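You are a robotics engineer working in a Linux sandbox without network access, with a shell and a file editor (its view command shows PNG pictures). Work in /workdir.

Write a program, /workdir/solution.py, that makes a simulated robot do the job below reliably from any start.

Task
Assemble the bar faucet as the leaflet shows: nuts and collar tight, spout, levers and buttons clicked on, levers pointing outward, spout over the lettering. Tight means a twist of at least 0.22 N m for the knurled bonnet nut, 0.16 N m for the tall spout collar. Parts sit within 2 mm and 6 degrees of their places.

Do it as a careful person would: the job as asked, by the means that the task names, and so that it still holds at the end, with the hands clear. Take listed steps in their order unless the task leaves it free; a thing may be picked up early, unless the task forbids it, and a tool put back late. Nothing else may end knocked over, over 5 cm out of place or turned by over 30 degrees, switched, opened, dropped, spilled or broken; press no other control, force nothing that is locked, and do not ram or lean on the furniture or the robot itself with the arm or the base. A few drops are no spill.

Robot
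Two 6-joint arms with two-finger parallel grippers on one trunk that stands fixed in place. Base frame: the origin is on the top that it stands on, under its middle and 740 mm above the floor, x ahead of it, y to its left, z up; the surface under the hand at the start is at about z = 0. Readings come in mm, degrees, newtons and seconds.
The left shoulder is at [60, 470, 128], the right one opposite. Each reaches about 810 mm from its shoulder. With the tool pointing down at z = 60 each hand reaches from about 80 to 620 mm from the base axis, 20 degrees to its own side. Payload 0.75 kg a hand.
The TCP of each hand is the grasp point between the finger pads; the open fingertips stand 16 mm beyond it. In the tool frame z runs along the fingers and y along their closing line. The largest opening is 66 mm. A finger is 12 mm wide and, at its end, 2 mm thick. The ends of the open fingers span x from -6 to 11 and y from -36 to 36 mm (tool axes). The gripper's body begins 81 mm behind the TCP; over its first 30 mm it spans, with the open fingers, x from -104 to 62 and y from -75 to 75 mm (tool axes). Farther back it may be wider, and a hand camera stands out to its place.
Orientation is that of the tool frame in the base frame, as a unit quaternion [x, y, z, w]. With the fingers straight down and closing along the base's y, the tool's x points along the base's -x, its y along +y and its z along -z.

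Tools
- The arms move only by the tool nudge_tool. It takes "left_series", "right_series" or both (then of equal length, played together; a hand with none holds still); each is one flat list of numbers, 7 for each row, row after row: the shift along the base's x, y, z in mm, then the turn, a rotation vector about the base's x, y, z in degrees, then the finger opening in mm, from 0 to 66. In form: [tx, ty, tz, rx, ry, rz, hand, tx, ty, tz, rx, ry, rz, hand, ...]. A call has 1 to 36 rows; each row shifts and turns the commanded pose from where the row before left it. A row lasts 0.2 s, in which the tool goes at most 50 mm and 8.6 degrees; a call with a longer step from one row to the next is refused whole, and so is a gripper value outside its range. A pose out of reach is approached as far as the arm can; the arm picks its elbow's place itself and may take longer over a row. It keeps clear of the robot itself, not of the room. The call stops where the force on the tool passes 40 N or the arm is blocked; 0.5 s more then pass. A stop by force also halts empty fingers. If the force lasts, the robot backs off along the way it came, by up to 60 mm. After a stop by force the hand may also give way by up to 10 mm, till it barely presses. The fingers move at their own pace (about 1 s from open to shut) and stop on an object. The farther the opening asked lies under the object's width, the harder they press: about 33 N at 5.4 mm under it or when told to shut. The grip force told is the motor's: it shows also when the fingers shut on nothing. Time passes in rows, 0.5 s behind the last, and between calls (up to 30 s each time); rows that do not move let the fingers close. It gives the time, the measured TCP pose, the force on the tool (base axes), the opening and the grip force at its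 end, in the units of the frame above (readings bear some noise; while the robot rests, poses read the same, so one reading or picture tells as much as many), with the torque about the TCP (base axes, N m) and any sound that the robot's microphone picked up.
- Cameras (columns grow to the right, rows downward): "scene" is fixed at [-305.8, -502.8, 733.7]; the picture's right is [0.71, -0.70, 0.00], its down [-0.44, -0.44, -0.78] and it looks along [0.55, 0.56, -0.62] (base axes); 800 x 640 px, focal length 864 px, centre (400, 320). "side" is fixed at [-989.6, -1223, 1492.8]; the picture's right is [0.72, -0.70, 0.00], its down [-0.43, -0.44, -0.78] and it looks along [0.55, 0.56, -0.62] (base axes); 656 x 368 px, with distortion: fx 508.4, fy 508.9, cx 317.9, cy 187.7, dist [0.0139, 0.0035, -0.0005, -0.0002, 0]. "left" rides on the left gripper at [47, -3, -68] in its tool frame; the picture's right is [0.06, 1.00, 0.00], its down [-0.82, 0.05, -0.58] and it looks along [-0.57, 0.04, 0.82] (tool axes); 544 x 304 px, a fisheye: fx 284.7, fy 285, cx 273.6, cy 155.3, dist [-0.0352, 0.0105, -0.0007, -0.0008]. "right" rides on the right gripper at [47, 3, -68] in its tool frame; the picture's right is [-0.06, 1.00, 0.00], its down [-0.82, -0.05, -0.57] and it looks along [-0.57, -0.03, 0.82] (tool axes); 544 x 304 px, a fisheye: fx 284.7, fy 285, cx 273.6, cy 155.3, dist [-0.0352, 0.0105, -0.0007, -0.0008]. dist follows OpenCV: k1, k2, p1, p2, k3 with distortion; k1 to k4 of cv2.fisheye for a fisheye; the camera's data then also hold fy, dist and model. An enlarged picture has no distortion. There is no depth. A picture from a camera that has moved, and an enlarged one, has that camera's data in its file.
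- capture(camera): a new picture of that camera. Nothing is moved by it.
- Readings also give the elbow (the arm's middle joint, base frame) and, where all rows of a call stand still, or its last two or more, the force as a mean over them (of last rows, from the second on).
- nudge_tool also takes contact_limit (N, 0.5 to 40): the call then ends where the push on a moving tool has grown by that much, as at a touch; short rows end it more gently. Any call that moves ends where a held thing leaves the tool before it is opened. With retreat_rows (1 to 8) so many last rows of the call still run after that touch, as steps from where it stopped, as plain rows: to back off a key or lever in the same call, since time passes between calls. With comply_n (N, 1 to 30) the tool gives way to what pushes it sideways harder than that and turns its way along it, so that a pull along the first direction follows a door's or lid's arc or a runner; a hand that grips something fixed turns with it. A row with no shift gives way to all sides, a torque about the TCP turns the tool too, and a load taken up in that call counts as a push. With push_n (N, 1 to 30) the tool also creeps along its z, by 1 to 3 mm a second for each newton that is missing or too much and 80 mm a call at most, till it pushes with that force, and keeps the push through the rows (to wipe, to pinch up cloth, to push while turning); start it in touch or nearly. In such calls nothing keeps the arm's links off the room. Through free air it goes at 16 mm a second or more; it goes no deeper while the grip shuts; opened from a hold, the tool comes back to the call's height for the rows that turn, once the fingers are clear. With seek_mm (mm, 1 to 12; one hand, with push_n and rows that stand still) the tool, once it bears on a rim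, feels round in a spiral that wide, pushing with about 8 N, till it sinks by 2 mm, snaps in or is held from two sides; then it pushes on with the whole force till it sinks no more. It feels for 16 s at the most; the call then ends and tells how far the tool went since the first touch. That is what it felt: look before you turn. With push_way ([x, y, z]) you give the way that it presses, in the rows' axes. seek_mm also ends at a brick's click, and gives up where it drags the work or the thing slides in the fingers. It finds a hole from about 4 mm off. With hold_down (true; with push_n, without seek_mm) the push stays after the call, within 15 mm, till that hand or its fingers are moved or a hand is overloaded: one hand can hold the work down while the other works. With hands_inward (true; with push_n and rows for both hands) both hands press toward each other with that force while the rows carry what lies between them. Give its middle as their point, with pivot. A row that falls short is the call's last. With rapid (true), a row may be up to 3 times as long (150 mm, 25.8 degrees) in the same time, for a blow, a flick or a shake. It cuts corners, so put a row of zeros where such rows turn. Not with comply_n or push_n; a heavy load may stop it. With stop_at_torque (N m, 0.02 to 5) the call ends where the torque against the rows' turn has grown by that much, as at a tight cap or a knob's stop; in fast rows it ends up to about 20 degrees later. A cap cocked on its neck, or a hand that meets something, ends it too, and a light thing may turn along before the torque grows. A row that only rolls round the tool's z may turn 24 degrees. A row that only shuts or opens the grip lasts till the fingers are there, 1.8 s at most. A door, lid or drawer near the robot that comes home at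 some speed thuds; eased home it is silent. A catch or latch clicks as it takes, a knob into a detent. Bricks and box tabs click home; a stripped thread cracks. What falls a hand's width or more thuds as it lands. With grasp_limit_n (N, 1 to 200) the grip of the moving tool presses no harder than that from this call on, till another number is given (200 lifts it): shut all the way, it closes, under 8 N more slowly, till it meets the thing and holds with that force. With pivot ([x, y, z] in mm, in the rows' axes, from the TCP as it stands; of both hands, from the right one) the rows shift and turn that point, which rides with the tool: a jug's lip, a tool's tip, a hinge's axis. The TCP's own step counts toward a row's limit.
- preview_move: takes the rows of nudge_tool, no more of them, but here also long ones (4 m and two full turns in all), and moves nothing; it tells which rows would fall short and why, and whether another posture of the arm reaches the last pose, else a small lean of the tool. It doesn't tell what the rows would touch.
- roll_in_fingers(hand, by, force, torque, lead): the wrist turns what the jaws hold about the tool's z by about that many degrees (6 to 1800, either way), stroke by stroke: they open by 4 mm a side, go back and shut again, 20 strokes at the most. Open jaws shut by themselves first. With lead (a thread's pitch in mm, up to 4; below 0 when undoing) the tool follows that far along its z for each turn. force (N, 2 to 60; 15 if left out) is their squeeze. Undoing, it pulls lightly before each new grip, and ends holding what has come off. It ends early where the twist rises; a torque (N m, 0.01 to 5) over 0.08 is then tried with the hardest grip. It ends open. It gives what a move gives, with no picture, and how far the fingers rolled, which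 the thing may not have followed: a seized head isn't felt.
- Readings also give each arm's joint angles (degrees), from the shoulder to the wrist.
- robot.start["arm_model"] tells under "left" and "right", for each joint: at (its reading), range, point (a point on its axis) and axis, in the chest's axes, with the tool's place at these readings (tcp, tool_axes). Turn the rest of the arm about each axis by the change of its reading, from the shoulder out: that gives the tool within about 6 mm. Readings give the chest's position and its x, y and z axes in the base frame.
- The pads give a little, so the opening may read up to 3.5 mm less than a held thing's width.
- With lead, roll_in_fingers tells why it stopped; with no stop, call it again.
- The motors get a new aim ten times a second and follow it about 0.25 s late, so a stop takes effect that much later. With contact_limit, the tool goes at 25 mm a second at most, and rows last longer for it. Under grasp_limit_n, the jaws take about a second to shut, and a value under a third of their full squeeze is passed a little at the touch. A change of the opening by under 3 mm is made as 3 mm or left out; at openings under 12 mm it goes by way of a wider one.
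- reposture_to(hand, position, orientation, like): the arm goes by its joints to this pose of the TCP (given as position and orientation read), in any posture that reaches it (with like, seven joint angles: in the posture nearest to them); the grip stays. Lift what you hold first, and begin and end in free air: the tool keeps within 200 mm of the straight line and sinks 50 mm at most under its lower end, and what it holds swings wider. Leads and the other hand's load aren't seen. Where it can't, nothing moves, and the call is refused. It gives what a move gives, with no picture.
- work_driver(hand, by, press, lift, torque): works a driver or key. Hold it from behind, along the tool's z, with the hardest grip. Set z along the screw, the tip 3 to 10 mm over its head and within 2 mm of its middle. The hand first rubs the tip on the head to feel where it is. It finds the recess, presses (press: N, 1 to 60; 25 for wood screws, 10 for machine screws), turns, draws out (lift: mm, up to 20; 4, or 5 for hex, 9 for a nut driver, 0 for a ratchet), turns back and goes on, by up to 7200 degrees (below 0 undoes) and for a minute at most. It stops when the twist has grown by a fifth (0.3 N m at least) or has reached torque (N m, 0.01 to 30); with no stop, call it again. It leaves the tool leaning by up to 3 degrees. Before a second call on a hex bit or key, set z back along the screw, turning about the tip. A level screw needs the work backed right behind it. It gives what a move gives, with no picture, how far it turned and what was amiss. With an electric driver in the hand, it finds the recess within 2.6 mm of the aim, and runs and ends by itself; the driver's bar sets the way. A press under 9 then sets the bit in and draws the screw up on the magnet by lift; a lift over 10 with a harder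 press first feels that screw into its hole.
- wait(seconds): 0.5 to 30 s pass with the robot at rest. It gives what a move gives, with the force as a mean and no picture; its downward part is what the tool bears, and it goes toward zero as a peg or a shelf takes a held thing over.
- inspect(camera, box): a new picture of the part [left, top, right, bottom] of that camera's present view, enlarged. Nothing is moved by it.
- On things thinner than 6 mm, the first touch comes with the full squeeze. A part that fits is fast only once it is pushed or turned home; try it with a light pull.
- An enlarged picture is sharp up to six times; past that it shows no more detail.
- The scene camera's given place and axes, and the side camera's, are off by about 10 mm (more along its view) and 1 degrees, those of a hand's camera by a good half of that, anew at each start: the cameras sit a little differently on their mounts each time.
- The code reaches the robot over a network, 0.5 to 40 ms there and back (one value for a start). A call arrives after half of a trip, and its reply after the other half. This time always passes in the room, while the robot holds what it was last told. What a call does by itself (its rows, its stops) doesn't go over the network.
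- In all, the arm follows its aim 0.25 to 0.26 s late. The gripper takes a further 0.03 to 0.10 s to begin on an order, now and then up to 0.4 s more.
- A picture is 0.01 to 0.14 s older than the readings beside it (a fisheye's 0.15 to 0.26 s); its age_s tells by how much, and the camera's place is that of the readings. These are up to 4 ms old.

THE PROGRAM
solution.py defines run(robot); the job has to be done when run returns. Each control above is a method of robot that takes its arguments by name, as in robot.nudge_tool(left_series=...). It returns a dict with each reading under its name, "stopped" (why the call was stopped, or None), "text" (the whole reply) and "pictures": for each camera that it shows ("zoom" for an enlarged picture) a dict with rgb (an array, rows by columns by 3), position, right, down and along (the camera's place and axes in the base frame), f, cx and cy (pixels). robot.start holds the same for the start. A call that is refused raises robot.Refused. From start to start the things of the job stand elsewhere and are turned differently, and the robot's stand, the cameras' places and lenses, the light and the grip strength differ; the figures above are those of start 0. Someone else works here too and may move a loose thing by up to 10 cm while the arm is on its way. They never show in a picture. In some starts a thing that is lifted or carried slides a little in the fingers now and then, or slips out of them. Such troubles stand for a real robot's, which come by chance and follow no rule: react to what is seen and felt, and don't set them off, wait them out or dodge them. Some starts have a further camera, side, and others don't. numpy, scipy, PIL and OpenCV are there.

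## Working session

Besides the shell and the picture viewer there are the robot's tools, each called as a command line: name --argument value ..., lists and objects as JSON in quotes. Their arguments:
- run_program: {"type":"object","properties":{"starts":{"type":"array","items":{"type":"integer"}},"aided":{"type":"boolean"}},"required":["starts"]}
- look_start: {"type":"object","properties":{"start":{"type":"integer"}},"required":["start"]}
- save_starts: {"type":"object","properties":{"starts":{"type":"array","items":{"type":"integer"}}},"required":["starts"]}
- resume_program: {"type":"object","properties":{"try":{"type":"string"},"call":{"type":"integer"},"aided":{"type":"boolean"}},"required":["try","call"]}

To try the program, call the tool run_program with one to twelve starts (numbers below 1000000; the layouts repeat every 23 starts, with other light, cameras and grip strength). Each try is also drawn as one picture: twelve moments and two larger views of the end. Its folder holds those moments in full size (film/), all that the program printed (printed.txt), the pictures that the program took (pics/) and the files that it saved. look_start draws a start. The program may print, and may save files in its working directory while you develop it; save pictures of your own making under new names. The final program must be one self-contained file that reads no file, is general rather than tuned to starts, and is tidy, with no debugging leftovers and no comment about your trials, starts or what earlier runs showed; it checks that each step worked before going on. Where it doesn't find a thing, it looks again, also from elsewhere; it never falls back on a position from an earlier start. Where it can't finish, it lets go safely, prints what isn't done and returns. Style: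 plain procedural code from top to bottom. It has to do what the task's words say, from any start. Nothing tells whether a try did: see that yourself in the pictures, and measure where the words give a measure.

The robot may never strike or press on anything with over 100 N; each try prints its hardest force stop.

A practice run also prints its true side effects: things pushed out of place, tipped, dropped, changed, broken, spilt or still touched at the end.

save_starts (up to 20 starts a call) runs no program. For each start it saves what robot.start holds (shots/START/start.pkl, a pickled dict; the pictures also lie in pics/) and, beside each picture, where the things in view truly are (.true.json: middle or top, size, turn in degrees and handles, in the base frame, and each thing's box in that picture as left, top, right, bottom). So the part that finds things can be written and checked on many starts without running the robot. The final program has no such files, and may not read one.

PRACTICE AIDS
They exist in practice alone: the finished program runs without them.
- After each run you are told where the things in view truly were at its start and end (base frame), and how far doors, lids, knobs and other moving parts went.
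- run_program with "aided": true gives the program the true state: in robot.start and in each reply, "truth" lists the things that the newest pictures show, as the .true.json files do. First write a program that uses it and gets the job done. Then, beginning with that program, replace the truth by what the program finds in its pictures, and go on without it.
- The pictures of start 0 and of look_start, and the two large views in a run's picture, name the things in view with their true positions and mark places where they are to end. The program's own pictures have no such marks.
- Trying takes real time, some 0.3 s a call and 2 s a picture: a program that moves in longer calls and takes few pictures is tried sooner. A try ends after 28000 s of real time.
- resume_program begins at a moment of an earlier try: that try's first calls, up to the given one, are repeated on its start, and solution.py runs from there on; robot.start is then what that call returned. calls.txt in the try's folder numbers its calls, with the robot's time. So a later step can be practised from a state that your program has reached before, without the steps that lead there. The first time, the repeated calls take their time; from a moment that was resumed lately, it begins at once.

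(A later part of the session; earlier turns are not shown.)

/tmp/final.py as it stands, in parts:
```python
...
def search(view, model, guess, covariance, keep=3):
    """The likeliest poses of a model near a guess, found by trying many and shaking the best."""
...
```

```bash
cd /workdir && cat src/20_arm.py src/60_plan.py
```

```text
# ---------------------------------------------------------------- arms

JOINTS = [0, 1, 3, 4, 5, 6]
WAIST, SHOULDER, ELBOW, WRIST = 0, 1, 2, 4
FRICTION = np.radians([0.14, 1.1, 0.33, 0.0, 0.17, 0.15])
STIFFNESS = np.array([0.8, 4.3, 4.0, 0.2, 0.63, 0.2]) / DEGREE
SAG = np.radians([0, 1.15, 0.65, 0, 0, 0])
WIDE_OPEN = 66.0


def make_arm(job, side):
    start = job.robot.start
    model = start["arm_model"][side]
    chest = np.round(start["chest position"])
    arm = Record(job=job, side=side, outward=1 if side == "left" else -1, opening=WIDE_OPEN, held=None,
                 offsets=np.zeros(6), shift=np.zeros(3), lag=np.zeros(6), table=np.zeros(3),
                 zero=np.radians(model["at"])[JOINTS],
                 limits=np.radians(np.array(model["range"])[JOINTS] + [4, -4]),
                 pivots=np.array(model["point"])[JOINTS] + chest,
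                 axes=unit(np.array(model["axis"])[JOINTS]),
                 home=pose(model["tcp"] + chest, nearest_rotation(np.transpose(model["tool_axes"]))))
    arm.limits[[WAIST, SHOULDER, ELBOW, WRIST], 0] = np.radians([-70, -40, 26, 12])
    arm.limits[WAIST, 1] = np.radians(130)
    read(arm, start)
    arm.given_mount = arm.mount = inverse(tool_pose(arm)) @ camera_pose(start["pictures"][side])
    arm.lens = make_view(arm, start["pictures"][side])
    return arm


def forward(arm, joints):
    """Tool pose, its Jacobian and the joints' pivots."""
    frame, axes, pivots = np.eye(4), [], []
    for axis, pivot, angle in zip(arm.axes, arm.pivots, joints - arm.zero):
        axes.append(frame[:3, :3] @ axis)
        pivots.append(apply(frame, pivot))
        rotation = turn(axis * angle)
        frame = frame @ pose(pivot - rotation @ pivot, rotation)
    tool, axes, pivots = frame @ arm.home, np.array(axes), np.array(pivots)
    return tool, np.hstack([np.cross(axes, tool[:3, 3] - pivots), axes]).T, pivots


def solve(arm, goal, joints):
    """Joint angles near the given ones that reach the goal, or None."""
    for _ in range(25):
        tool, jacobian, _ = forward(arm, joints)
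        step = np.linalg.lstsq(jacobian, twist_between(tool, goal), rcond=None)[0]
        size = abs(step).max()
        joints = joints + step * min(1, 0.4 / (size + 1e-9))
        if size < 1e-3:
            return joints
    return None


def joints_for(arm, goal):
    """True joint angles, elbow up and within their limits, that reach the goal, or None."""
    outward = goal[:3, 3] - arm.pivots[0]
    joints = np.radians([0, 10, 90, 0, 80, 0.0])
    joints[0] = np.arctan2(outward[1], outward[0]) * arm.axes[0, 2]
    tool, jacobian, _ = forward(arm, joints)
    joints[5] = twist_between(tool, goal)[3:] @ jacobian[3:, 5]
    joints = solve(arm, goal, joints)
    if joints is None:
        return None
    joints = (joints + np.pi) % (2 * np.pi) - np.pi
    low, high = arm.limits.T + arm.offsets
    return joints if (joints > low).all() and (joints < high).all() else None


def tool_pose(arm):
    return forward(arm, arm.joints + arm.offsets)[0]


def heading(arm):
    """The tool's yaw in degrees, as tool_rotation takes it."""
    return np.degrees(np.arctan2(*-tool_pose(arm)[1::-1, 0]))


def nearest_arm(job, place):
    return min(job.arms, key=lambda arm: np.linalg.norm((place - arm.pivots[0])[:2]))


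def other_arm(arm):
    return next(other for other in arm.job.arms if other is not arm)


def read(arm, reply):
    """Take the arm's joint angles, its grip and the torques on its joints from a reply."""
    joints = np.radians(reply[arm.side + "_joint angles"])[JOINTS]
    tool, jacobian, pivots = forward(arm, joints)
    rows = np.vstack([np.eye(6) / DEGREE, jacobian[:3]])
    gap = np.r_[np.zeros(6), reply[arm.side + "_position"] + arm.shift - tool[:3, 3]]
    arm.joints = joints + np.linalg.lstsq(rows, gap, rcond=None)[0]
    arm.width = reply[arm.side + "_width"]
    moments = np.cross(pivots[WRIST] - pivots, reply[arm.side + "_ft_force"]) / 1000 + reply[arm.side + "_wrist_torque"]
    arm.torques = (jacobian[3:].T * moments).sum(1)


def call(job, control, **arguments):
    reply = getattr(job.robot, control)(**arguments)
    for arm in job.arms:
        read(arm, reply)
    # A part snaps or clicks as it goes home, and pops as it comes off again.
    for sound in re.findall("snap|click|pop", str(reply.get("heard"))):
        job.clicked = sound != "pop"
    return reply


def send(arm, rows, **options):
    """Play rows of shift and turn with the arm's present opening."""
    for first in range(0, len(rows), 36):
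        series = [float(value) for row in rows[first:first + 36] for value in (*row, arm.opening)]
        reply = call(arm.job, "nudge_tool", **{arm.side + "_series": series}, **options)
        if reply["stopped"]:
            break
    if arm.held and (arm.width < KINDS[arm.held.kind].width - 6 or "left the tool" in str(reply["stopped"])):
        lost, arm.held = arm.held, None
        arm.job.lost_at = arm.job.dropped_at = apply(tool_pose(arm), lost.in_hand[:3, 3])
        need(False, f"the {lost.kind} slipped out of the fingers")
    return reply


def rows_between(arm, commands):
    """Rows that take the arm's command through a series of joint angles."""
    tools, rows = [forward(arm, joints)[0] for joints in commands], []
    for first, second in zip(tools, tools[1:]):
        step = twist_between(first, second) / np.repeat([1, DEGREE], 3)
        count = int(max(np.linalg.norm(step[:3]) / 48, np.linalg.norm(step[3:]) / 8.4)) + 1
        rows += [step / count] * count
    return rows


def command(arm):
    """The joint angles that the motors aim at, reckoned from how the joints last moved and what they bear."""
    for joint, torques, slack in ((SHOULDER, (-23.5, -2, 3.8, 25), 0.6), (ELBOW, (-22, -1.8, 1.8, 22), 0.45)):
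        felt = np.interp(arm.torques[joint], torques, FRICTION[joint] * np.array([1, 1, -1, -1]) + np.radians([5, 0, 0, -5]))
        if abs(felt - arm.lag[joint]) > slack * DEGREE:
            arm.lag[joint] = felt
    return arm.joints + arm.lag - SAG


def follow(arm, path, rest=3):
    """Run through a path of true joint angles, adding what each joint's friction swallows where it turns back."""
    last, commands = arm.joints + arm.offsets, [command(arm)]
    for joints in path:
        arm.lag = np.where(abs(joints - last) > 0.02 * DEGREE, np.sign(joints - last) * FRICTION, arm.lag)
        last = joints
        commands.append(joints - arm.offsets + arm.lag - SAG)
    return send(arm, rows_between(arm, commands) + [np.zeros(6)] * rest)


def bear_down(arm, force):
    """Set the motors' aims so that the fingertips press straight down with this force; none takes the load off."""
    tool, jacobian, _ = forward(arm, arm.joints + arm.offsets)
    torques = -force / 1000 * (jacobian[2] + np.cross(jacobian[3:].T, 12 * tool[:3, 2])[:, 2])
    start, arm.lag = command(arm), torques / STIFFNESS + np.clip(torques / 0.5, -1, 1) * FRICTION
    return send(arm, rows_between(arm, np.linspace(start, arm.joints + arm.lag - SAG, 5)) + [np.zeros(6)] * 2)


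def roll(arm, degrees, step, **options):
    """Turn the tool about its own z, clockwise as seen from behind it."""
    count = int(abs(degrees) / step) + 1
    row = np.r_[0, 0, 0, forward(arm, command(arm))[0][:3, 2] * degrees / count]
    return send(arm, [row] * count + [np.zeros(6)] * 2, **options)


def straight_path(arm, start, end, speed=36.0):
    """Joint angles that take the tool along a straight line, at up to so many millimetres a row."""
    here, there = (forward(arm, joints)[0][:3, 3] for joints in (start, end))
    count = int(1.4 * max(np.linalg.norm(there - here) / speed, abs(end - start).max() / (8 * DEGREE))) + 1
    path = []
    for share in (1 - np.cos(np.arange(1, count + 1) * np.pi / count)) / 2:
        blend = start + share * (end - start)
        joints = solve(arm, pose(here + share * (there - here), forward(arm, blend)[0][:3, :3]), blend)
        path.append(np.clip(blend if joints is None else joints, *(arm.limits.T + arm.offsets)))
    return path


def move(arm, goal, speed=36.0):
    end = joints_for(arm, goal)
    need(end is not None, f"the {arm.side} arm cannot reach there")
    return follow(arm, straight_path(arm, arm.joints + arm.offsets, end, speed))


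def miss(arm, goal, tip):
    """How far a point of the tool is from where it is to be."""
    return apply(goal, tip) - apply(tool_pose(arm), tip)


def inch(arm, goal, tip):
    """One short, exact step for a point of the tool; the sticky shoulder is spared where a slight lean will do."""
    joints = arm.joints + arm.offsets
    tool, jacobian, _ = forward(arm, joints)
    jacobian[:3] += np.cross(jacobian[3:].T, tool[:3, :3] @ tip).T
    error = twist_between(tool @ pose(tip), goal @ pose(tip))
    step = np.linalg.solve(jacobian, error)
    sliding = step[SHOULDER] > 0 and arm.lag[SHOULDER] > 0.7 * DEGREE
    if not sliding and abs(step[SHOULDER]) < 1.2 * DEGREE:
        jacobian[:, SHOULDER] = 0
        weights = np.diag([1, 1, 1, 10, 10, 10.0])
        step = np.linalg.lstsq(weights @ jacobian, weights @ error, rcond=None)[0]
    count = int(np.linalg.norm(error[:3]) / 5) + 1
    return follow(arm, [joints + step * (row + 1) / count for row in range(count)], rest=1)


def lower(arm, goal, tip, tolerance=1.0, back=UP):
    """Come down to the goal from the given side in ever shorter steps, correcting sideways at each."""
    for _ in range(10):
        error = miss(arm, goal, tip)
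        gap = -error @ back
        if gap < 1.2 and np.linalg.norm(error + gap * back) < tolerance:
            return True
        left = 0.4 * gap - 1 if gap > 5 else min(gap, 0)
        if inch(arm, pose(back * left) @ goal, tip)["stopped"]:
            break
    return False


def set_fingers(arm, opening, **options):
    arm.opening = min(opening, WIDE_OPEN)
    return send(arm, [np.zeros(6)] * 2, **options)


def camera_pose(picture):
    return pose(picture["position"], nearest_rotation(np.transpose([picture[key] for key in ("right", "down", "along")])))


# ---------------------------------------------------------------- keeping clear of things

# A wall stands to the left, at job.wall; to the right lies other people's work.
NEAREST_WALL, SIDE_LIMIT = 575.0, 630.0
# With the elbow straighter than this, the joints' friction reads as a large force.
BENT = 40 * DEGREE
# Balls that hold the gripper's body and the wrist, in tool axes: x, y, z, radius.
HAND_BALLS = np.array([(-10, y, -92, 26) for y in np.linspace(-56, 56, 7)]
                      + [(51, 0, -76, 18), (30, 0, -95, 20), (-50, 0, -110, 26), (-78, 0, -112, 28), (-100, 0, -116, 28),
                         (0, 0, -130, 40), (0, 0, -165, 40), (0, 0, -200, 42)])


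def hand_balls(opening, held=None):
    """Balls that hold the fingers, the hand and its load, in tool axes."""
    sections = np.vstack([np.linspace(first, second, count, endpoint=False)
                          for first, second, count in zip(FINGER, FINGER[1:], (7, 2, 3))])
    fingers = [(x, side * (opening / 2 + y), z, 0) for z, low, high, inner, outer in sections
               for x in np.linspace(low, high, 3) for y in (inner, outer) for side in (-1, 1)]
    load = surface(MODELS[held.kind], held.in_hand)[::4] if held else np.zeros((0, 3))
    return np.vstack([fingers, HAND_BALLS, np.c_[load, np.zeros(len(load))]])


def arm_balls(arm, joints, hand):
    """The hand's balls and those of the forearm and the broad upper arm, in the base frame."""
    tool, jacobian, pivots = forward(arm, joints)
    hinge = jacobian[3:, SHOULDER]
    corner = pivots[SHOULDER] + 0.98 * turn(hinge * -11.3 * DEGREE) @ (pivots[ELBOW] - pivots[SHOULDER])
    links = np.vstack([np.linspace(pivots[ELBOW], pivots[WRIST], 8), corner + 25 * hinge, corner - 25 * hinge])
    return np.vstack([np.c_[apply(tool, hand[:, :3]), hand[:, 3]], np.c_[links, np.full(len(links), 26)]])


def floor_at(job, points, body=True):
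    """Height of the table, or of the board or block on it, under each point."""
    height = np.zeros(len(points))
    for slab in job.slabs + [Record(pose=raised(job.body, BLOCK_TOP), half=BLOCK_HALF)] * body:
        inside = (abs(apply(inverse(slab.pose), points)[:, :2]) < slab.half).all(1)
        height = np.maximum(height, inside * slab.pose[2, 3])
    return height


def obstacles(job, but=None, port=None):
    """Points on everything but one part, or but the stack on the port at this y."""
    points = job.fixtures + [apply(job.body, np.vstack(block_edges())[:, :3])]
    points += [surface(MODELS[part.kind], part.pose) for part in job.loose if part is not but]
    if port is None:
        points.append(surface(BARE_BODY, job.body))
    points += [surface(MODELS[spot.kind], job.body @ spot.seat) for spot in job.steps
               if spot.on and (port is None or spot.y != port and spot.kind != "cover")]
    return cKDTree(np.vstack(points))


def clearance(arm, tree, joints, hand):
    """The least room between the arm and the things, the wall or its own base, and its least height over the floor."""
    balls = arm_balls(arm, joints, hand)
    centres, radii = balls[:, :3], balls[:, 3]
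    room = np.min([tree.query(centres, distance_upper_bound=100)[0], arm.job.wall - centres[:, 1], SIDE_LIMIT + centres[:, 1]], 0)
    x, y, z = (apply(forward(arm, joints - arm.offsets)[0], hand[:, :3]) - arm.pivots[0] * [1, 1, 0]).T
    from_base = (np.maximum(np.hypot(x, y) - 103 - 0.2 * z, z - 90) - hand[:, 3]).min()
    # The robot itself holds the hand off its base, so a tight fit there may be tried.
    from_base = max(from_base, 4 + from_base / 3)
    return min((room - radii).min(), from_base, 50), (centres[:, 2] - radii - floor_at(arm.job, centres)).min()


def room_at(arm, tree, goal, hand):
    """The clearance of the arm at a tool pose; negative where it cannot go."""
    joints = joints_for(arm, goal)
    return (-100, -100) if joints is None else clearance(arm, tree, joints, hand)


def lifted(arm, joints, height, radius=0):
    """Joint angles that hold the tool at this height over where it is, or farther out at this radius, leaning if need be."""
    tool = forward(arm, joints)[0]
    span = (tool[:3, 3] - arm.pivots[0]) * [1, 1, 0]
    place = tool[:3, 3] + UP * max(height - tool[2, 3], 0) + unit(span) * max(radius - np.linalg.norm(span), 0)
    ways = [joints_for(arm, pose(place, turn(np.cross(unit(span), UP) * lean * DEGREE) @ tool[:3, :3])) for lean in range(0, 60, 5)]
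    return max((way for way in ways if way is not None), key=lambda way: min(way[ELBOW], joints[ELBOW] - DEGREE, BENT), default=joints)


def rise(arm, height):
    start = arm.joints + arm.offsets
    return follow(arm, straight_path(arm, start, lifted(arm, start, tool_pose(arm)[2, 3] + height), 15))


def route(arm, end):
    """A path to these joint angles that rises over whatever is in the way and reaches out where the elbow would meet the wall."""
    start = arm.joints + arm.offsets
    tree, hand = obstacles(arm.job), hand_balls(max(arm.width, arm.opening), arm.held)

    def room(joints):
        return min(clearance(arm, tree, joints, hand))

    enough, choices = min(20, room(start) - 2, room(end) - 2), []
    for height, radius in product((0, 130, 170, 210, 250, 290), (0, 330)):
        stops = [start, lifted(arm, start, height, radius), lifted(arm, end, height, radius), end]
        legs = [straight_path(arm, first, second) if abs(first - second).max() > 0.01 else []
                for first, second in zip(stops, stops[1:])]
        near, far = (min(map(room, leg), default=50) for leg in (legs[0] + legs[2], legs[1]))
        choices.append(Record(spare=min(near - enough, far - 20), least=min(near, far), path=sum(legs, []) or [end]))
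        if choices[-1].spare >= 0:
            break
    choices = [choice for choice in choices if choice.least > min(enough, 0) - 10]
    need(choices, f"the {arm.side} arm has no clear way there")
    return max(choices, key=lambda choice: choice.spare).path


def travel(arm, goal):
    end = joints_for(arm, goal)
    need(end is not None, f"the {arm.side} arm cannot reach there")
    follow(arm, route(arm, end))
    need(np.linalg.norm(miss(arm, goal, np.zeros(3))) < 22, f"the {arm.side} arm was held up on its way")


def viewpoint(arm, place, distance, yaw=None):
    """A vantage with room around it and a bent elbow, as upright and as near to the given yaw, or the present one, as can be."""
    tree, hand = obstacles(arm.job), hand_balls(max(arm.width, arm.opening), arm.held)
    yaw, choices = heading(arm) if yaw is None else yaw, []
    ways = product((0, 40, 90, 150), (0, 10, 20, 30, 45, -15, -30), range(-180, 180, 30))
    for farther, lean, change in sorted(ways, key=lambda way: way[0] + 2.5 * abs(way[1]) + 0.45 * abs(way[2])):
        goal = vantage(arm, place, distance + farther, yaw + change, lean)
        sight = np.linspace(place + ring(9, 4, count=6)[:, :3], apply(goal, arm.mount[:3, 3]), 30)[2:].reshape(-1, 3)
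        choices.append((min(room_at(arm, tree, goal, hand)), goal))
        if choices[-1][0] > 22 and (sight[:, 2] > floor_at(arm.job, sight)).all() and joints_for(arm, goal)[ELBOW] > BENT:
            return goal
    room, goal = max(choices, key=lambda choice: min(choice[0], 22))
    need(room > 8, f"the {arm.side} arm has no room to look there")
    return goal


def park(arm):
    if np.linalg.norm(tool_pose(arm)[:3, 3] - parking(arm)[:3, 3]) > 40:
        travel(arm, parking(arm))


def parking(arm):
    return pose((260, 260 * arm.outward, 260), DOWN)


def make_way_for(arm):
    park(other_arm(arm))
```

```bash
cd /workdir && cat lg mk dev/harness.py dev/xaim.py dev/off.py dev/sv.py dev/ed.py
```

```text
#!/bin/bash
# ./lg run first last : the trace between two calls, without routine lines
awk -v a=$2 -v b=$3 '{n=substr($1,2)+0; if($1!~/^#/) n=last; last=n; if(n>=a&&n<=b) print}' /workdir/runs/$1/log.txt | grep -v -E "identify at.*None|-> find [0-9]| lift | fetch |bring_over (left|right)|leave_on|put_on" | sed -e 's/  */ /g; s/\[ /[/g; s/ cpu 0\.[0-9]//' | cut -c1-${4:-170}
#!/bin/bash
# ./mk [experiment file]: build solution.py with the dev harness
cd /workdir; cat src/*.py dev/harness.py $1 > solution.py; python -c "import ast;ast.parse(open('solution.py').read())"

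# ======== dev harness
import pickle, time as _time, os, traceback
LOG=Record(calls=0,views=0,pics=0,stack=[],t0=_time.time(),reply=None,out=open('log.txt','w'),rec=open('log.pkl','wb'),job=None,step='')
np.set_printoptions(precision=1,suppress=True,linewidth=200)
_plain=('left_','right_','time_s','chest','left joints','right joints','stops so')
def say(*a): print('#%d v%d'%(LOG.calls,LOG.views),' '*len(LOG.stack),*a,file=LOG.out,flush=True)
def _rec(kind,**d): pickle.dump((kind,d),LOG.rec); LOG.rec.flush()
def _tag(): return LOG.step+':'+'/'.join(LOG.stack[-2:])
def _spy(robot):
    def wrap(name):
        f=getattr(robot,name)
        def g(**k):
            r=f(**k); LOG.calls+=1
            if name in('capture','inspect'): LOG.pics+=1
            elif name!='preview_move':
                LOG.reply=r
                odd=[l for l in r['text'].split('\n') if l and not l.startswith(_plain+('hardest press',))]
                if odd: say('!!',' | '.join(odd).replace('; the commanded pose is now the measured one','')[:200])
                _rec('move',call=LOG.calls,tag=_tag(),args={a:b for a,b in k.items()},reply={a:b for a,b in r.items() if a not in('pictures','text')})
            return r
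        return g
    return Record(start=robot.start,Refused=robot.Refused,**{n:wrap(n) for n in('nudge_tool','capture','inspect','preview_move','roll_in_fingers','wait','reposture_to')})
_make_view=make_view
def make_view(arm,picture):
    v=_make_view(arm,picture); v.index=LOG.views; LOG.views+=1
    _rec('view',tag=_tag(),call=LOG.calls,n=LOG.pics,side=arm.side,width=arm.width,joints=arm.joints,offsets=arm.offsets,mount=arm.mount,shift=arm.shift,table=arm.table,body=arm.job.body,pic={k:x for k,x in picture.items() if k!='rgb'})
    return v
_fit=fit
def _mname(model): return next((k for k,m in MODELS.items() if m is model),'BARE' if model is BARE_BODY else None)
def fit(views,model,guess,cov,*a,**k):
    t=_time.process_time(); f=_fit(views,model,guess,cov,*a,**k)
    _rec('fit',tag=_tag(),views=[v.index for v in views],model=_mname(model) or model,guess=guess,cov=cov,found=f,cpu=_time.process_time()-t)
    if LOG.stack and LOG.stack[-1] not in('identify','find_spout','examine','calibrate'):
        say('fit',_mname(model) or 'asm',f and '%.2f n%d moved %s'%(f.score,f.count,twist_between(guess,f.pose)/np.repeat([1,DEGREE],3)))
    return f
def _pose(P): return '%s tilt %.0f yaw %.0f'%(P[:3,3],angle_between(P[:3,2],UP),np.degrees(np.arctan2(P[1,0],P[0,0])))
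def _brief(x):
    if isinstance(x,Record):
        if hasattr(x,'side'): return x.side
        if hasattr(x,'entry'): return '<%s %d>'%(x.kind,round(x.y/50))
        if hasattr(x,'kind'): return '(%s %s %s m%.1f)'%(x.colour or '',x.kind,_pose(x.pose),getattr(x,'merit',0))
        if hasattr(x,'opening'): return 'grip %s sl%d open %d'%(x.pose[:3,3],x.slant,x.opening)
        if hasattr(x,'grip'): return 'plan %s cost %.0f slant %.0f place %s'%(x.arm.side,getattr(x,'cost',-1),x.grip.slant,x.place is not None and _pose(x.place))
        return ''
    if isinstance(x,np.ndarray): return _pose(x) if x.shape==(4,4) else str(x) if x.size<7 else ''
    if isinstance(x,(list,tuple)): return '['+' '.join(_brief(y) for y in x[:6])+']'
    return '%.1f'%x if isinstance(x,float) else str(x)
def _world(job): return dict(wall=job.wall,body=job.body,loose=[Record(**vars(p)) for p in job.loose],slabs=job.slabs,fixtures=job.fixtures,leaflet=getattr(job,'leaflet',None),steps=job.steps,
    arms=[{k:v for k,v in vars(a).items() if k not in('job','lens')} for a in job.arms])
def _trace(name,after=None,enter=True):
    f=globals().get(name)
    if f is None: return
    def g(*a,**k):
        if name=='carry_out': LOG.step='%s%d'%(a[1].kind[:4],round(a[1].y/50))
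        if name in('set_up','carry_out'): LOG.job=a[0]
        if name in('carry_out','plan_for','recover','finish'): _rec('world',tag=_tag()+'>'+name,call=LOG.calls,**_world(LOG.job))
        if enter: say(name,*map(_brief,a))
        LOG.stack.append(name); t=_time.process_time()
        try: r=f(*a,**k)
        finally: LOG.stack.pop()
        if after: say('->',name,after(r,*a),'cpu %.1f'%(_time.process_time()-t))
        return r
    globals()[name]=g
def _arm(arm): return 'w %.1f tq %s'%(arm.width,arm.torques)
for _n in 'set_up carry_out fetch lift put_on_anew turn_straight set_down put_on bring_over leave_on check screw_down click_on take_again recover regain_body finish put_away free_hand stand_over clear_way'.split(): _trace(_n)
_res=lambda r,*a:_brief(r)
_trace('calibrate',_res); _trace('find_spout',lambda r,job,*a:_brief(job.loose)+' boards '+' '.join(_pose(s.pose) for s in a[1]))
_trace('survey',lambda r,job:''.join('\n      '+_brief(p) for p in sorted(job.loose,key=lambda p:p.kind)))
_trace('scan',enter=False); _trace('identify',lambda r,job,view,place,*a:'at %s %s'%(place[:2],_brief(r)),False)
_trace('examine',_res); _trace('plan_for',_res,False); _trace('find',lambda r,*a:len(r),False)
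_trace('take_hold',lambda r,arm,*a:_arm(arm)); _trace('watch_spout',lambda r,arm:'%s %s z %s at %s'%(r,arm.held.in_hand[:3,3],arm.held.in_hand[:3,2]*10,_pose(held_at(arm))),False); _trace('sight_held',lambda r,arm:'%s %s z %s'%(r,arm.held.in_hand[:3,3],arm.held.in_hand[:3,2]*10),False)
_trace('sight_through_cover',lambda r,arm:_pose(arm.job.body),False); _trace('sight_part',enter=False); _trace('sight_body',lambda r,arm:_pose(arm.job.body),False)
_trace('bring_over',lambda r,arm,spot:_pose(held_at(arm)),False)
_trace('sink',lambda r,arm,*a:str(r)+' '+_pose(held_at(arm))+' '+_arm(arm),False)
_trace('stroke',lambda r,arm,spot:'%s turned %.0f'%(r,spot.turned),False); _trace('press_home',lambda r,arm:'%s tip %s'%(arm.job.clicked,apply(inverse(arm.job.body)@tool_pose(arm),FINGERTIP)),False)
_trace('check_part',_res,False); _trace('check_seal',_res,False)
_route=route
def route(arm,end):
    path=_route(arm,end); tree,hand=obstacles(arm.job),hand_balls(max(arm.width,arm.opening),arm.held)
    r=[min(clearance(arm,tree,j,hand)) for j in [arm.joints+arm.offsets]+path]
    if min(r)<min(r[0],r[-1],8)-3: say('tight route %.0f %.0f %.0f'%(r[0],min(r),r[-1]))
    return path
def succeeds(n,*a): return any(_once(*a) for _ in range(n))
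def _once(action,*arguments):
    try: action(*arguments)
    except Exception as trouble:
        say('TROUBLE',traceback.format_exc() if not isinstance(trouble,RuntimeError) else '%s @ %s'%(trouble,'/'.join(f.name for f in traceback.extract_tb(trouble.__traceback__) if f.name not in('g','need','_once'))))
        print('#%d %s: %s'%(LOG.calls,LOG.step,repr(trouble) if not isinstance(trouble,RuntimeError) else trouble)); LOG.troubles=getattr(LOG,'troubles',0)+1
        if LOG.troubles>globals().get('MAX_TROUBLES',14): raise KeyboardInterrupt
        return False
    return True
_run=run
def run(robot):
    _rec('start',start=robot.start)
    try: (globals().get('experiment') or _run)(_spy(robot))
    except (Exception,KeyboardInterrupt): print(traceback.format_exc()[-300:])
    finally:
        if LOG.job: _rec('world',tag='end',call=LOG.calls,**_world(LOG.job))
        print('calls',LOG.calls,'pics',LOG.pics,'real %.0f'%(_time.time()-LOG.t0),'cpu %.0f'%_time.process_time())

# ======== practice only: aim wrongly on purpose
MAX_TROUBLES=30
_k=int(os.getcwd().rsplit('start',1)[1]); _r=np.random.default_rng(_k)
_all=[('cover',0),('seal',1),('cartridge',1),('nut',1),('collar',0),('lever',1),('seal',0),('cartridge',-1),('nut',-1),('lever',-1),('seal',-1),('spout',0)]
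WRONG={('button',1),('button',-1),*(_all[(_k+j)%12] for j in (0,3,6,9)),_all[(_k+1)%12]}
_sink=sink
def sink(arm,spot,*a):
    key=(spot.kind,round(spot.y/50))
    if key not in WRONG: return _sink(arm,spot,*a)
    WRONG.discard(key); job=arm.job; off=about('z',_r.uniform(0,360))[:,0]*_r.uniform(1.4,2.8); say('INJECT aim',key,off)
    job.body=pose(off)@job.body; lower(arm,goal_at(arm,spot,spot.entry+2),foot(arm.held),0.8)
    r=_sink(arm,spot,*a); job.body=pose(-off)@job.body
    return r
import pickle,glob,sys,time,os
sys.path.insert(0,'dev')
from plot import *
exec(''.join(open(f).read() for f in sorted(glob.glob('src/*.py'))))
np.set_printoptions(precision=2,suppress=True,linewidth=170)
def draw(v,model,frame,im=None,col=(0,255,0),sc=1,gamma=.75,all=False):
    if im is None: im=cv2.resize((255*(v.rgb[...,::-1]/255.)**gamma).astype(np.uint8),None,fx=sc,fy=sc,interpolation=cv2.INTER_CUBIC if sc>1 else cv2.INTER_AREA)
    if model is not None and frame is not None:
        px=project(v,visible_edges(v,model,frame)[:,:3]) if all else edges_in_picture(v,model,frame)[1]
        for u in (px+.5)*sc-.5:
            if abs(u).max()<4000: cv2.circle(im,(int(u[0]*16),int(u[1]*16)),12,col,-1,cv2.LINE_AA,4)
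    return im
def text(im,t,y=12): cv2.putText(im,t,(3,y),0,0.42,(0,255,255),1,cv2.LINE_AA); return im
def open_run(run):
    d=glob.glob('runs/%s'%run)[0]; D=dict(view=[],fit=[],move=[],world=[],start=[],dir=d); f=open(d+'/log.pkl','rb')
    while True:
        try: k,x=pickle.load(f); D[k].append(x)
        except Exception: break
    D['start']=D['start'][-1]['start']; D['views']=D['view']; D['fits']=D['fit']
    for f in D['fits']:
        if isinstance(f['model'],str): f['name']=f['model']; f['model']=MODELS.get(f['model'],BARE_BODY)
    D['files']=sorted((p for p in glob.glob(d+'/pics/*.png') if not os.path.basename(p).startswith('000')),key=lambda p:int(os.path.basename(p).split('_')[0]))
    job=D['job']=Record(robot=Record(start=D['start']),body=np.eye(4),snaps=0,surveys=1,wall=575.,tried_grips=[],lost_at=None,dropped_at=None); job.arms=[make_arm(job,s) for s in('left','right')]
    return D
def set_world(D,call):
    w=[w for w in D['world'] if w['call']<=call][-1] if any(w['call']<=call for w in D['world']) else D['world'][0]; job=D['job']
    for k in('body','slabs','fixtures','leaflet','steps'): setattr(job,k,w[k])
    job.loose=list(w['loose']); job.wall=w.get('wall',job.wall)
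    for a,s in zip(job.arms,w['arms']): vars(a).update(s)
    return job
def get_view(D,i):
    e=D['views'][i]; a=D['job'].arms[e['side']=='right']
    for k in('joints','width','offsets','mount','table'): setattr(a,k,e[k])
    d=e['shift']-a.shift; a.shift=a.shift+d; a.pivots=a.pivots+d; a.home=pose(d)@a.home
    rgb=cv2.imread(D['files'][e['n']-1])[...,::-1].copy() if e['n'] else D['start']['pictures'][e['side']]['rgb']
    v=make_view(a,{**e['pic'],'rgb':rgb}); v.rgb=rgb; v.tag=e['tag']; v.index=i; v.body=e['body']; return v
def true_things(start):
    import json
    seen={}
    for f in glob.glob('/workdir/shots/%d/pics/*.true.json'%(start%23)):
        for t in json.load(open(f))['things']: seen[t['name'],tuple(t['centre'])]=t
    return list(seen.values())
# montage of a run's views: sv.py run "selection" [size] [x: no fits]; draws the best fit made on each
exec(open('dev/off.py').read())
D=open_run(sys.argv[1]); N=len(D['views']); sel=eval(sys.argv[2]); S=int(sys.argv[3]) if len(sys.argv)>3 else 300; ims=[]
if isinstance(sel,str): sel=[i for i,e in enumerate(D['views']) if sel in e['tag']]
for i in sel:
    v=get_view(D,i%N); im=draw(v,None,None); t='%d #%d %s'%(i%N,D['views'][i]['call'],v.tag[:5]+v.tag[5:].split('/')[-1])
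    fs=[f for f in D['fits'] if i%N==f['views'][-1] and f['found']]
    if fs:
        f=max(fs,key=lambda f:(f['found'].merit/100-.2)*f['found'].count**.5); t+=' %s %.2f'%(f.get('name','')[:4],f['found'].score)
        if len(sys.argv)<=4: draw(v,f['model'],f['found'].pose,im)
    ims.append(text(cv2.resize(im,(S,S*im.shape[0]//im.shape[1]),interpolation=cv2.INTER_AREA if S<im.shape[1] else cv2.INTER_CUBIC),t))
grid(ims,max(1,1500//S),'m0.png')
import re
def sub(fn,a,b,n=1):
    p='/workdir/src/'+fn; s=open(p).read(); assert s.count(a)>=1,(fn,a); assert n==0 or s.count(a)==n,(fn,a,s.count(a)); open(p,'w').write(s.replace(a,b))
def func(fn,name,new):
    p='/workdir/src/'+fn; s=open(p).read(); m=re.search(r'^def %s\(.*?(?=^\S|\Z)'%name,s[0:],re.S|re.M)
    i=s.index('def %s('%name) if s.startswith('def %s('%name) else s.index('\ndef %s('%name)+1
    m=re.search(r'\n\n\n(?=\S)|\n*\Z',s[i:]); j=i+m.start()
    open(p,'w').write(s[:i]+new.strip('\n')+s[j:] if new.strip() else s[:i]+s[j:].lstrip('\n'))
```

```bash
cd /workdir && cp dev/final_042.py solution.py && grep -n -E "INJECT|TROUBLE|carry_out" runs/045_start303/log.txt | sed -e 's/  */ /g' | cut -c1-190 | tail -22
```

```text
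185:#278 v157 carry_out <seal -1>
217:#309 v169 carry_out <cartridge 1>
253:#346 v184 carry_out <cartridge -1>
302:#400 v202 carry_out <nut 1>
328:#426 v212 INJECT aim ('nut', 1) [ 0.6 -1.4 0. ]
369:#516 v225 carry_out <nut -1>
424:#613 v243 carry_out <collar 0>
465:#668 v258 INJECT aim ('collar', 0) [-2.4 1. 0. ]
495:#737 v267 carry_out <lever 1>
540:#783 v283 carry_out <lever -1>
564:#806 v291 INJECT aim ('lever', -1) [0.6 1.7 0. ]
637:#917 v314 TROUBLE the right arm cannot reach there @ carry_out/turn_straight/move
643:#923 v316 carry_out <lever -1>
703:#1001 v336 TROUBLE the right arm cannot reach there @ carry_out/turn_straight/move
709:#1007 v338 carry_out <lever -1>
769:#1083 v358 TROUBLE the right arm cannot reach there @ carry_out/turn_straight/move
775:#1089 v360 carry_out <lever -1>
817:#1142 v374 carry_out <button 1>
859:#1188 v390 INJECT aim ('button', 1) [-0.9 1.4 0. ]
878:#1209 v395 carry_out <button -1>
904:#1234 v405 INJECT aim ('button', -1) [ 1.9 -1. 0. ]
923:#1260 v410 carry_out <spout 0>
```

```bash
cd /workdir && grep -n -E "INJECT|TROUBLE|carry_out" runs/045_start301/log.txt | sed -e 's/  */ /g' | cut -c1-150 | head -16; echo; grep -n -E "INJECT|TROUBLE|carry_out" runs/045_start309/log.txt | sed -e 's/  */ /g' | cut -c1-150 | sed -n 16,26p
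```

```text
78:#171 v116 carry_out <cover 0>
114:#219 v130 carry_out <seal 1>
140:#243 v140 INJECT aim ('seal', 1) [-1.4 1. 0. ]
147:#257 v142 carry_out <seal 0>
177:#286 v152 carry_out <seal -1>
203:#314 v162 INJECT aim ('seal', -1) [-1.6 2.2 0. ]
210:#323 v164 carry_out <cartridge 1>
237:#349 v175 INJECT aim ('cartridge', 1) [ 1.8 -1.6 0. ]
256:#369 v181 carry_out <cartridge -1>
303:#434 v202 INJECT aim ('cartridge', -1) [1.2 0.8 0. ]
329:#476 v211 TROUBLE the cartridge does not go on @ carry_out/put_on
341:#491 v215 carry_out <cartridge -1>
391:#560 v233 TROUBLE the cartridge does not go on @ carry_out/put_on
403:#575 v237 carry_out <cartridge -1>
456:#643 v258 TROUBLE the cartridge does not go on @ carry_out/put_on
468:#658 v262 carry_out <cartridge -1>

536:#768 v273 INJECT aim ('lever', -1) [ 1.7 -0.1 0. ]
555:#790 v278 carry_out <button 1>
599:#839 v296 INJECT aim ('button', 1) [-0.8 2.3 0. ]
644:#903 v307 TROUBLE the button does not click @ carry_out/click_on
650:#907 v309 carry_out <button 1>
657:#910 v311 TROUBLE the button does not click @ carry_out/click_on
663:#914 v313 carry_out <button 1>
670:#917 v315 TROUBLE the button does not click @ carry_out/click_on
676:#921 v317 carry_out <button 1>
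683:#924 v319 TROUBLE the button does not click @ carry_out/click_on
689:#928 v321 carry_out <button 1>
```

```bash
cd /workdir && ./lg 045_start303 800 1142 150 | grep -v -E "fit asm|sight_body" | head -130
```

```text
#801 v290 fit lever 0.72 n77 moved [-0.1 0.1 0. -0. 0.1 1.3]
#801 v290 -> sight_held True [4. -0.2 10.9] z [-2.7 -0.1 -9.6]
#805 v291 fit lever 0.76 n77 moved [-0. 0. 0. -0. -0. 0.1]
#805 v291 -> sight_held True [4. -0.2 10.9] z [-2.7 -0.1 -9.6]
#806 v291 -> bring_over [-0.6 -51.2 47.2] tilt 0 yaw -90
#806 v291 INJECT aim ('lever', -1) [0.6 1.7 0. ]
#819 v291 -> sink True [-1.1 -52.1 30.3] tilt 0 yaw -90 w 27.0 tq [3.7 -1.6 -3.8 0.2 0.5 0.1]
#821 v291 check <lever -1> left
#823 v293 -> check_part [-0. -50.8 29.4] tilt 1 yaw -89
#823 v293 click_on <lever -1>
#823 v293 stand_over <lever -1> [3.5 0. 15. ] 39 0
#839 v294 !! heard: snap
#840 v294 -> press_home True tip [-0.4 -53.4 40.6]
#842 v294 check <lever -1> right
#844 v296 -> check_part [-0.3 -51.1 30.3] tilt 0 yaw -98
#844 v296 take_again <lever -1> [-0.3 -51.1 30.3] tilt 0 yaw -98
#844 v296 take_hold right (blue lever [315.7 -37.5 102.2] tilt 0 yaw -99 m4.0) grip [-3.1 1.1 12. ] sl0 open 48
#846 v297 fit lever 0.53 n125 moved [-0.1 0.4 -0.7 -0.1 0.2 -0.7]
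#850 v298 fit lever 0.59 n126 moved [-0.3 0.1 0.3 -0.1 0.1 -0.4]
#853 v298 -> take_hold w 26.9 tq [-0. -3.2 -0.1 -0. -0.3 -0. ]
#853 v298 turn_straight right <lever -1>
#857 v298 check <lever -1> right
#859 v300 -> check_part [-0.1 -51. 29.8] tilt 1 yaw -98
#859 v300 take_again <lever -1> [-0.1 -51. 29.8] tilt 1 yaw -98
#859 v300 take_hold right (blue lever [315.4 -37.1 101.9] tilt 1 yaw -99 m4.0) grip [-3.1 -1.1 12. ] sl0 open 48
#861 v301 fit lever 0.50 n124 moved [0.2 0.1 -0.6 0.3 -0.5 -0.4]
#865 v302 fit lever 0.53 n126 moved [-0.4 -0.1 -0. 0.2 0.2 0.6]
#868 v302 -> take_hold w 26.9 tq [0.1 2. -0.2 -0.2 0.3 0. ]
#868 v302 turn_straight right <lever -1>
#872 v302 check <lever -1> right
#874 v304 -> check_part [0. -51. 29.7] tilt 0 yaw -97
#874 v304 take_again <lever -1> [0. -51. 29.7] tilt 0 yaw -97
#874 v304 take_hold right (blue lever [315.6 -37. 101.7] tilt 0 yaw -98 m4.0) grip [2.5 2.1 12. ] sl0 open 48
#877 v305 fit lever 0.62 n126 moved [0.4 -0.5 0.2 -0.3 0.4 -1.1]
#881 v306 fit lever 0.61 n128 moved [-0.1 -0.2 -0.3 -0.1 0.2 -0. ]
#885 v306 -> take_hold w 26.9 tq [0.3 -2.7 -0.2 0.1 -0.3 0. ]
#885 v306 turn_straight right <lever -1>
#889 v306 check <lever -1> right
#891 v308 -> check_part [-0. -50.7 29.7] tilt 1 yaw -98
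#891 v308 take_again <lever -1> [-0. -50.7 29.7] tilt 1 yaw -98
#891 v308 take_hold right (blue lever [316.1 -37.4 101.9] tilt 0 yaw -99 m4.0) grip [3.3 0. 12. ] sl0 open 48
#893 v309 fit lever 0.54 n130 moved [-0.3 -0.3 -0.3 0.3 0.1 0.4]
#897 v310 fit lever 0.57 n130 moved [-0.2 0. -0.1 0.2 -0. -0.6]
#901 v310 -> take_hold w 27.2 tq [-0.7 -2.5 -2.6 0.2 0.3 -0.1]
#901 v310 turn_straight right <lever -1>
#905 v310 check <lever -1> right
#907 v312 -> check_part [-0.1 -50.6 29.6] tilt 1 yaw -98
#907 v312 take_again <lever -1> [-0.1 -50.6 29.6] tilt 1 yaw -98
#907 v312 take_hold right (blue lever [315.8 -37.6 101.8] tilt 1 yaw -99 m4.0) grip [2.5 -2.1 12. ] sl0 open 48
#910 v313 fit lever 0.61 n123 moved [-0.3 -0.1 -0.5 -0.1 -0.5 0.5]
#914 v314 fit lever 0.57 n126 moved [0.2 0. -0.1 0.2 -0.2 -0.2]
#917 v314 -> take_hold w 26.9 tq [0.1 -1.8 -1.2 -0.1 -0. 0. ]
#917 v314 turn_straight right <lever -1>
#917 v314 TROUBLE the right arm cannot reach there @ carry_out/turn_straight/move
#917 v314 recover <lever -1>
#917 v314 free_hand left
#917 v314 free_hand right
#919 v314 regain_body right
#923 v316 carry_out <lever -1>
#923 v316 check <lever -1> None
#926 v318 -> check_part [-0.2 -50.9 29.7] tilt 0 yaw -98
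#926 v318 take_again <lever -1> [-0.2 -50.9 29.7] tilt 0 yaw -98
#926 v318 take_hold right (blue lever [316. -37.3 101.9] tilt 0 yaw -99 m4.0) grip [-3.1 1.1 12. ] sl0 open 48
#928 v319 fit lever 0.56 n127 moved [-0.1 0.2 0.1 -0.5 -0.4 -1.1]
#932 v320 fit lever 0.59 n127 moved [0.1 -0. -0.5 -0. 0.2 0. ]
#936 v320 -> take_hold w 26.9 tq [0.3 -3.1 -2.2 -0.2 0.1 -0. ]
#936 v320 turn_straight right <lever -1>
#940 v320 check <lever -1> right
#942 v322 -> check_part [-0.1 -51. 29.7] tilt 1 yaw -98
#942 v322 take_again <lever -1> [-0.1 -51. 29.7] tilt 1 yaw -98
#942 v322 take_hold right (blue lever [316. -37.2 101.9] tilt 0 yaw -99 m4.0) grip [-3.1 -1.1 12. ] sl0 open 48
#944 v323 fit lever 0.50 n122 moved [0.1 0.2 -0.4 0.2 -0.5 -0.3]
#948 v324 fit lever 0.52 n126 moved [-0.4 -0.1 -0.3 0.2 -0.1 -0. ]
#952 v324 -> take_hold w 26.9 tq [0.1 -3.1 0. -0.2 -0.5 0. ]
#952 v324 turn_straight right <lever -1>
#956 v324 check <lever -1> right
#958 v326 -> check_part [0. -51.1 29.7] tilt 0 yaw -97
#958 v326 take_again <lever -1> [0. -51.1 29.7] tilt 0 yaw -97
#958 v326 take_hold right (blue lever [315.9 -37. 101.7] tilt 0 yaw -98 m4.0) grip [2.5 2.1 12. ] sl0 open 48
#961 v327 fit lever 0.62 n127 moved [0.2 -0.7 -0.1 0.1 0.1 -1.2]
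#965 v328 fit lever 0.59 n128 moved [-0.2 0.1 -0.3 -0. 0.5 0.2]
#968 v328 -> take_hold w 26.9 tq [0.3 3.4 -0.2 -0. 0.5 0. ]
#968 v328 turn_straight right <lever -1>
#972 v328 check <lever -1> right
#974 v330 -> check_part [-0.1 -50.7 29.7] tilt 1 yaw -98
#974 v330 take_again <lever -1> [-0.1 -50.7 29.7] tilt 1 yaw -98
#974 v330 take_hold right (blue lever [315.8 -37.5 102. ] tilt 0 yaw -99 m4.0) grip [3.3 0. 12. ] sl0 open 48
#976 v331 fit lever 0.53 n130 moved [-0.1 -0.1 -0.2 0.3 0.4 0.3]
#980 v332 fit lever 0.56 n130 moved [-0.3 -0. -0.2 0.2 -0.1 -0.4]
#984 v332 -> take_hold w 27.2 tq [-0.1 -3. -2. 0.1 0.1 0. ]
#984 v332 turn_straight right <lever -1>
#988 v332 check <lever -1> right
#990 v334 -> check_part [-0. -50.7 29.6] tilt 0 yaw -97
#990 v334 take_again <lever -1> [-0. -50.7 29.6] tilt 0 yaw -97
#990 v334 take_hold right (blue lever [315.7 -37.4 102.1] tilt 0 yaw -99 m4.0) grip [2.5 -2.1 12. ] sl0 open 48
#993 v335 fit lever 0.60 n119 moved [-0.2 -0.2 -0.8 -0.3 -0.3 0.4]
#998 v336 fit lever 0.57 n124 moved [-0.2 0.1 0.1 0.3 -0.1 -0.1]
#1001 v336 -> take_hold w 26.9 tq [0.6 -1. -2. -0.1 0.3 0. ]
#1001 v336 turn_straight right <lever -1>
#1001 v336 TROUBLE the right arm cannot reach there @ carry_out/turn_straight/move
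#1001 v336 recover <lever -1>
#1001 v336 free_hand left
#1001 v336 free_hand right
#1003 v336 regain_body right
#1007 v338 carry_out <lever -1>
#1007 v338 check <lever -1> None
#1010 v340 -> check_part [-0.3 -50.9 29.6] tilt 0 yaw -99
#1010 v340 take_again <lever -1> [-0.3 -50.9 29.6] tilt 0 yaw -99
#1010 v340 take_hold right (blue lever [315.8 -37.5 101.9] tilt 0 yaw -100 m4.0) grip [-3.1 1.1 12. ] sl0 open 48
#1012 v341 fit lever 0.56 n124 moved [0.1 0.2 -0.3 -0.6 -0.2 0.1]
#1016 v342 fit lever 0.58 n127 moved [0.2 0.1 -0.2 0.1 0. 0.1]
#1020 v342 -> take_hold w 26.9 tq [-0.3 -3.7 -3.2 0.3 0.4 -0.1]
#1020 v342 turn_straight right <lever -1>
#1024 v342 check <lever -1> right
#1026 v344 -> check_part [-0.1 -51. 29.8] tilt 0 yaw -98
#1026 v344 take_again <lever -1> [-0.1 -51. 29.8] tilt 0 yaw -98
#1026 v344 take_hold right (blue lever [315.9 -37.3 101.8] tilt 0 yaw -99 m4.0) grip [-3.1 -1.1 12. ] sl0 open 48
#1028 v345 fit lever 0.51 n122 moved [-0.1 0.4 -0.4 -0.1 -0.1 -0.3]
#1032 v346 fit lever 0.52 n126 moved [0. 0.1 -0.2 0.6 -0.1 -0.5]
#1036 v346 -> take_hold w 26.9 tq [-1.1 2. -1.2 -0.1 0.3 -0. ]
#1036 v346 turn_straight right <lever -1>
#1040 v346 check <lever -1> right
#1042 v348 -> check_part [0. -51. 29.8] tilt 0 yaw -97
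#1042 v348 take_again <lever -1> [0. -51. 29.8] tilt 0 yaw -97
#1042 v348 take_hold right (blue lever [315.5 -37.5 101.8] tilt 0 yaw -99 m4.0) grip [2.5 2.1 12. ] sl0 open 48
#1045 v349 fit lever 0.62 n126 moved [0.1 -0.2 -0.1 -0.1 0.3 -1.1]
#1049 v350 fit lever 0.60 n127 moved [0.2 -0.2 -0.3 -0.2 0.2 0.1]
#1053 v350 -> take_hold w 26.9 tq [-0.6 -2.4 -1.8 0.2 0. -0. ]
#1053 v350 turn_straight right <lever -1>
#1057 v350 check <lever -1> right
```

```bash
cd /workdir && ./lg 045_start303 1083 1143 150 | grep -v -E "fit asm|sight_body|fit lever" | head -50; ls runs/045_start303
```

```text
#1083 v358 -> take_hold w 26.9 tq [-0.2 -1.8 -0.6 0.2 -0.2 -0. ]
#1083 v358 turn_straight right <lever -1>
#1083 v358 TROUBLE the right arm cannot reach there @ carry_out/turn_straight/move
#1083 v358 recover <lever -1>
#1083 v358 free_hand left
#1083 v358 free_hand right
#1085 v358 regain_body right
#1089 v360 carry_out <lever -1>
#1089 v360 check <lever -1> None
#1092 v362 -> check_part [-0.2 -50.9 29.8] tilt 0 yaw -99
#1092 v362 take_again <lever -1> [-0.2 -50.9 29.8] tilt 0 yaw -99
#1092 v362 take_hold right (blue lever [315.4 -37.4 102.2] tilt 0 yaw -100 m4.0) grip [-3.1 1.1 12. ] sl0 open 48
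#1101 v364 -> take_hold w 27.0 tq [-0. -2.3 -0.1 0.1 -0.3 -0. ]
#1101 v364 turn_straight right <lever -1>
#1105 v364 check <lever -1> right
#1107 v366 -> check_part [-0.1 -51.1 30. ] tilt 0 yaw -98
#1107 v366 take_again <lever -1> [-0.1 -51.1 30. ] tilt 0 yaw -98
#1107 v366 take_hold right (blue lever [315.1 -38.1 102. ] tilt 0 yaw -99 m4.0) grip [-3.1 -1.1 12. ] sl0 open 48
#1118 v368 -> take_hold w 26.9 tq [0.1 2. 0.3 -0. -0. 0. ]
#1118 v368 turn_straight right <lever -1>
#1122 v368 check <lever -1> right
#1124 v370 -> check_part [-0. -51. 29.7] tilt 0 yaw -97
#1124 v370 take_again <lever -1> [-0. -51. 29.7] tilt 0 yaw -97
#1124 v370 take_hold right (blue lever [314.9 -37.9 101.7] tilt 0 yaw -99 m4.0) grip [2.5 2.1 12. ] sl0 open 48
#1136 v372 -> take_hold w 26.9 tq [-0.2 -2.8 0.1 -0.1 -0.3 0. ]
#1136 v372 turn_straight right <lever -1>
#1140 v372 check <lever -1> right
#1142 v374 -> check_part [-0.1 -50.7 29.5] tilt 0 yaw -91
#1142 v374 carry_out <button 1>
#1142 v374 -> plan_for plan right cost -1 slant 0 place [185. 15. 4.7] tilt 0 yaw 30 cpu 3.4
#1142 v374 examine right (red button [432.8 -160.6 14.3] tilt 1 yaw -0 m2.0)
calls.txt
film
film.png
log.pkl
log.txt
pics
printed.txt
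solution.py
```

```bash
cd /workdir && for r in runs/04[1-5]_start*; do [ -f $r/log.txt ] && awk -v r=$r '/carry_out <lever/{inl=1; printf "\n%s %s", r, $NF} /carry_out <(button|spout)/{inl=0} inl&&/-> (check_part|sink)/{for(i=1;i<=NF;i++) if($i=="yaw") printf " %s", $(i+1)} inl&&/heard: snap/{printf " SNAP"} inl&&/turn_straight (left|right)/{printf " T"}' $r/log.txt; done | cut -c6-120; for r in runs/03[4-9]_start* runs/040_start*; do [ -f $r/log.txt ] && awk -v r=$r '/carry_out <lever/{inl=1; printf "\n%s %s", r, $NF} /carry_out <(button|spout)/{inl=0} inl&&/-> (check_part|sink)/{for(i=1;i<=NF;i++) if($i=="yaw") printf " %s", $(i+1)} inl&&/heard: snap/{printf " SNAP"} inl&&/turn_straight (left|right)/{printf " T"}' $r/log.txt; done | grep " T" | cut -c6-120
```

```text
(no output)
```

```bash
cd /workdir && cat > dev/lv.py <<'E'
import glob,re,sys
for d in sorted(glob.glob('runs/0[34]*_start*/log.txt')):
    cur=None; out=[]
    for l in open(d):
        m=re.search(r'carry_out <(\w+) (-?\d)>',l)
        if m:
            cur=m.group(1) in('lever',) and m.group(2)
            if cur: out.append('|')
            continue
        if not cur: continue
        if re.search(r'-> (check_part|sink)',l):
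            m=re.search(r'yaw (-?\d+)',l)
            out.append('%+d'%(int(m.group(1))-90*int(cur)) if m else 'None')
        if 'heard: snap' in l: out.append('S')
        if re.search(r' turn_straight (left|right)',l): out.append('T')
    if out: print(d[5:-8],' '.join(out)[:110])
E
python dev/lv.py
```

```text
(no output)
```

```bash
cd /workdir && ls runs | sed 's/_start.*//' | uniq -c | tail -20 | tr '\n' ' '; ls -la runs/045_start303/ | head; sed -n 540,542p runs/045_start303/log.txt | cat -A | cut -c1-120
```

```text
      2 026       2 027       6 028       2 029       3 030       4 031       4 032       1 033       1 034       4 035       1 036      12 037       2 038      11 039      12 040      12 041      12 042      12 043       5 044      12 045 total 22964
drwxr-xr-x   4 agent agent     4096 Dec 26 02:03 .
drwxr-xr-x 159 agent agent     4096 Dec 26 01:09 ..
-rw-r--r--   1 agent agent    29818 Jan  1  1970 calls.txt
drwxr-xr-x   2 agent agent     4096 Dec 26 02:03 film
-rw-r--r--   1 agent agent  1383062 Jan  1  1970 film.png
-rw-r--r--   1 agent agent 21854328 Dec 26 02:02 log.pkl
-rw-r--r--   1 agent agent    63404 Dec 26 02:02 log.txt
drwxr-xr-x   2 agent agent    36864 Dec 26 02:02 pics
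-rw-r--r--   1 agent agent      203 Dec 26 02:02 printed.txt
#783 v283  carry_out  <lever -1>$
#783 v283   fetch  <lever -1>$
#783 v283    -> find 1 cpu 0.0$
```

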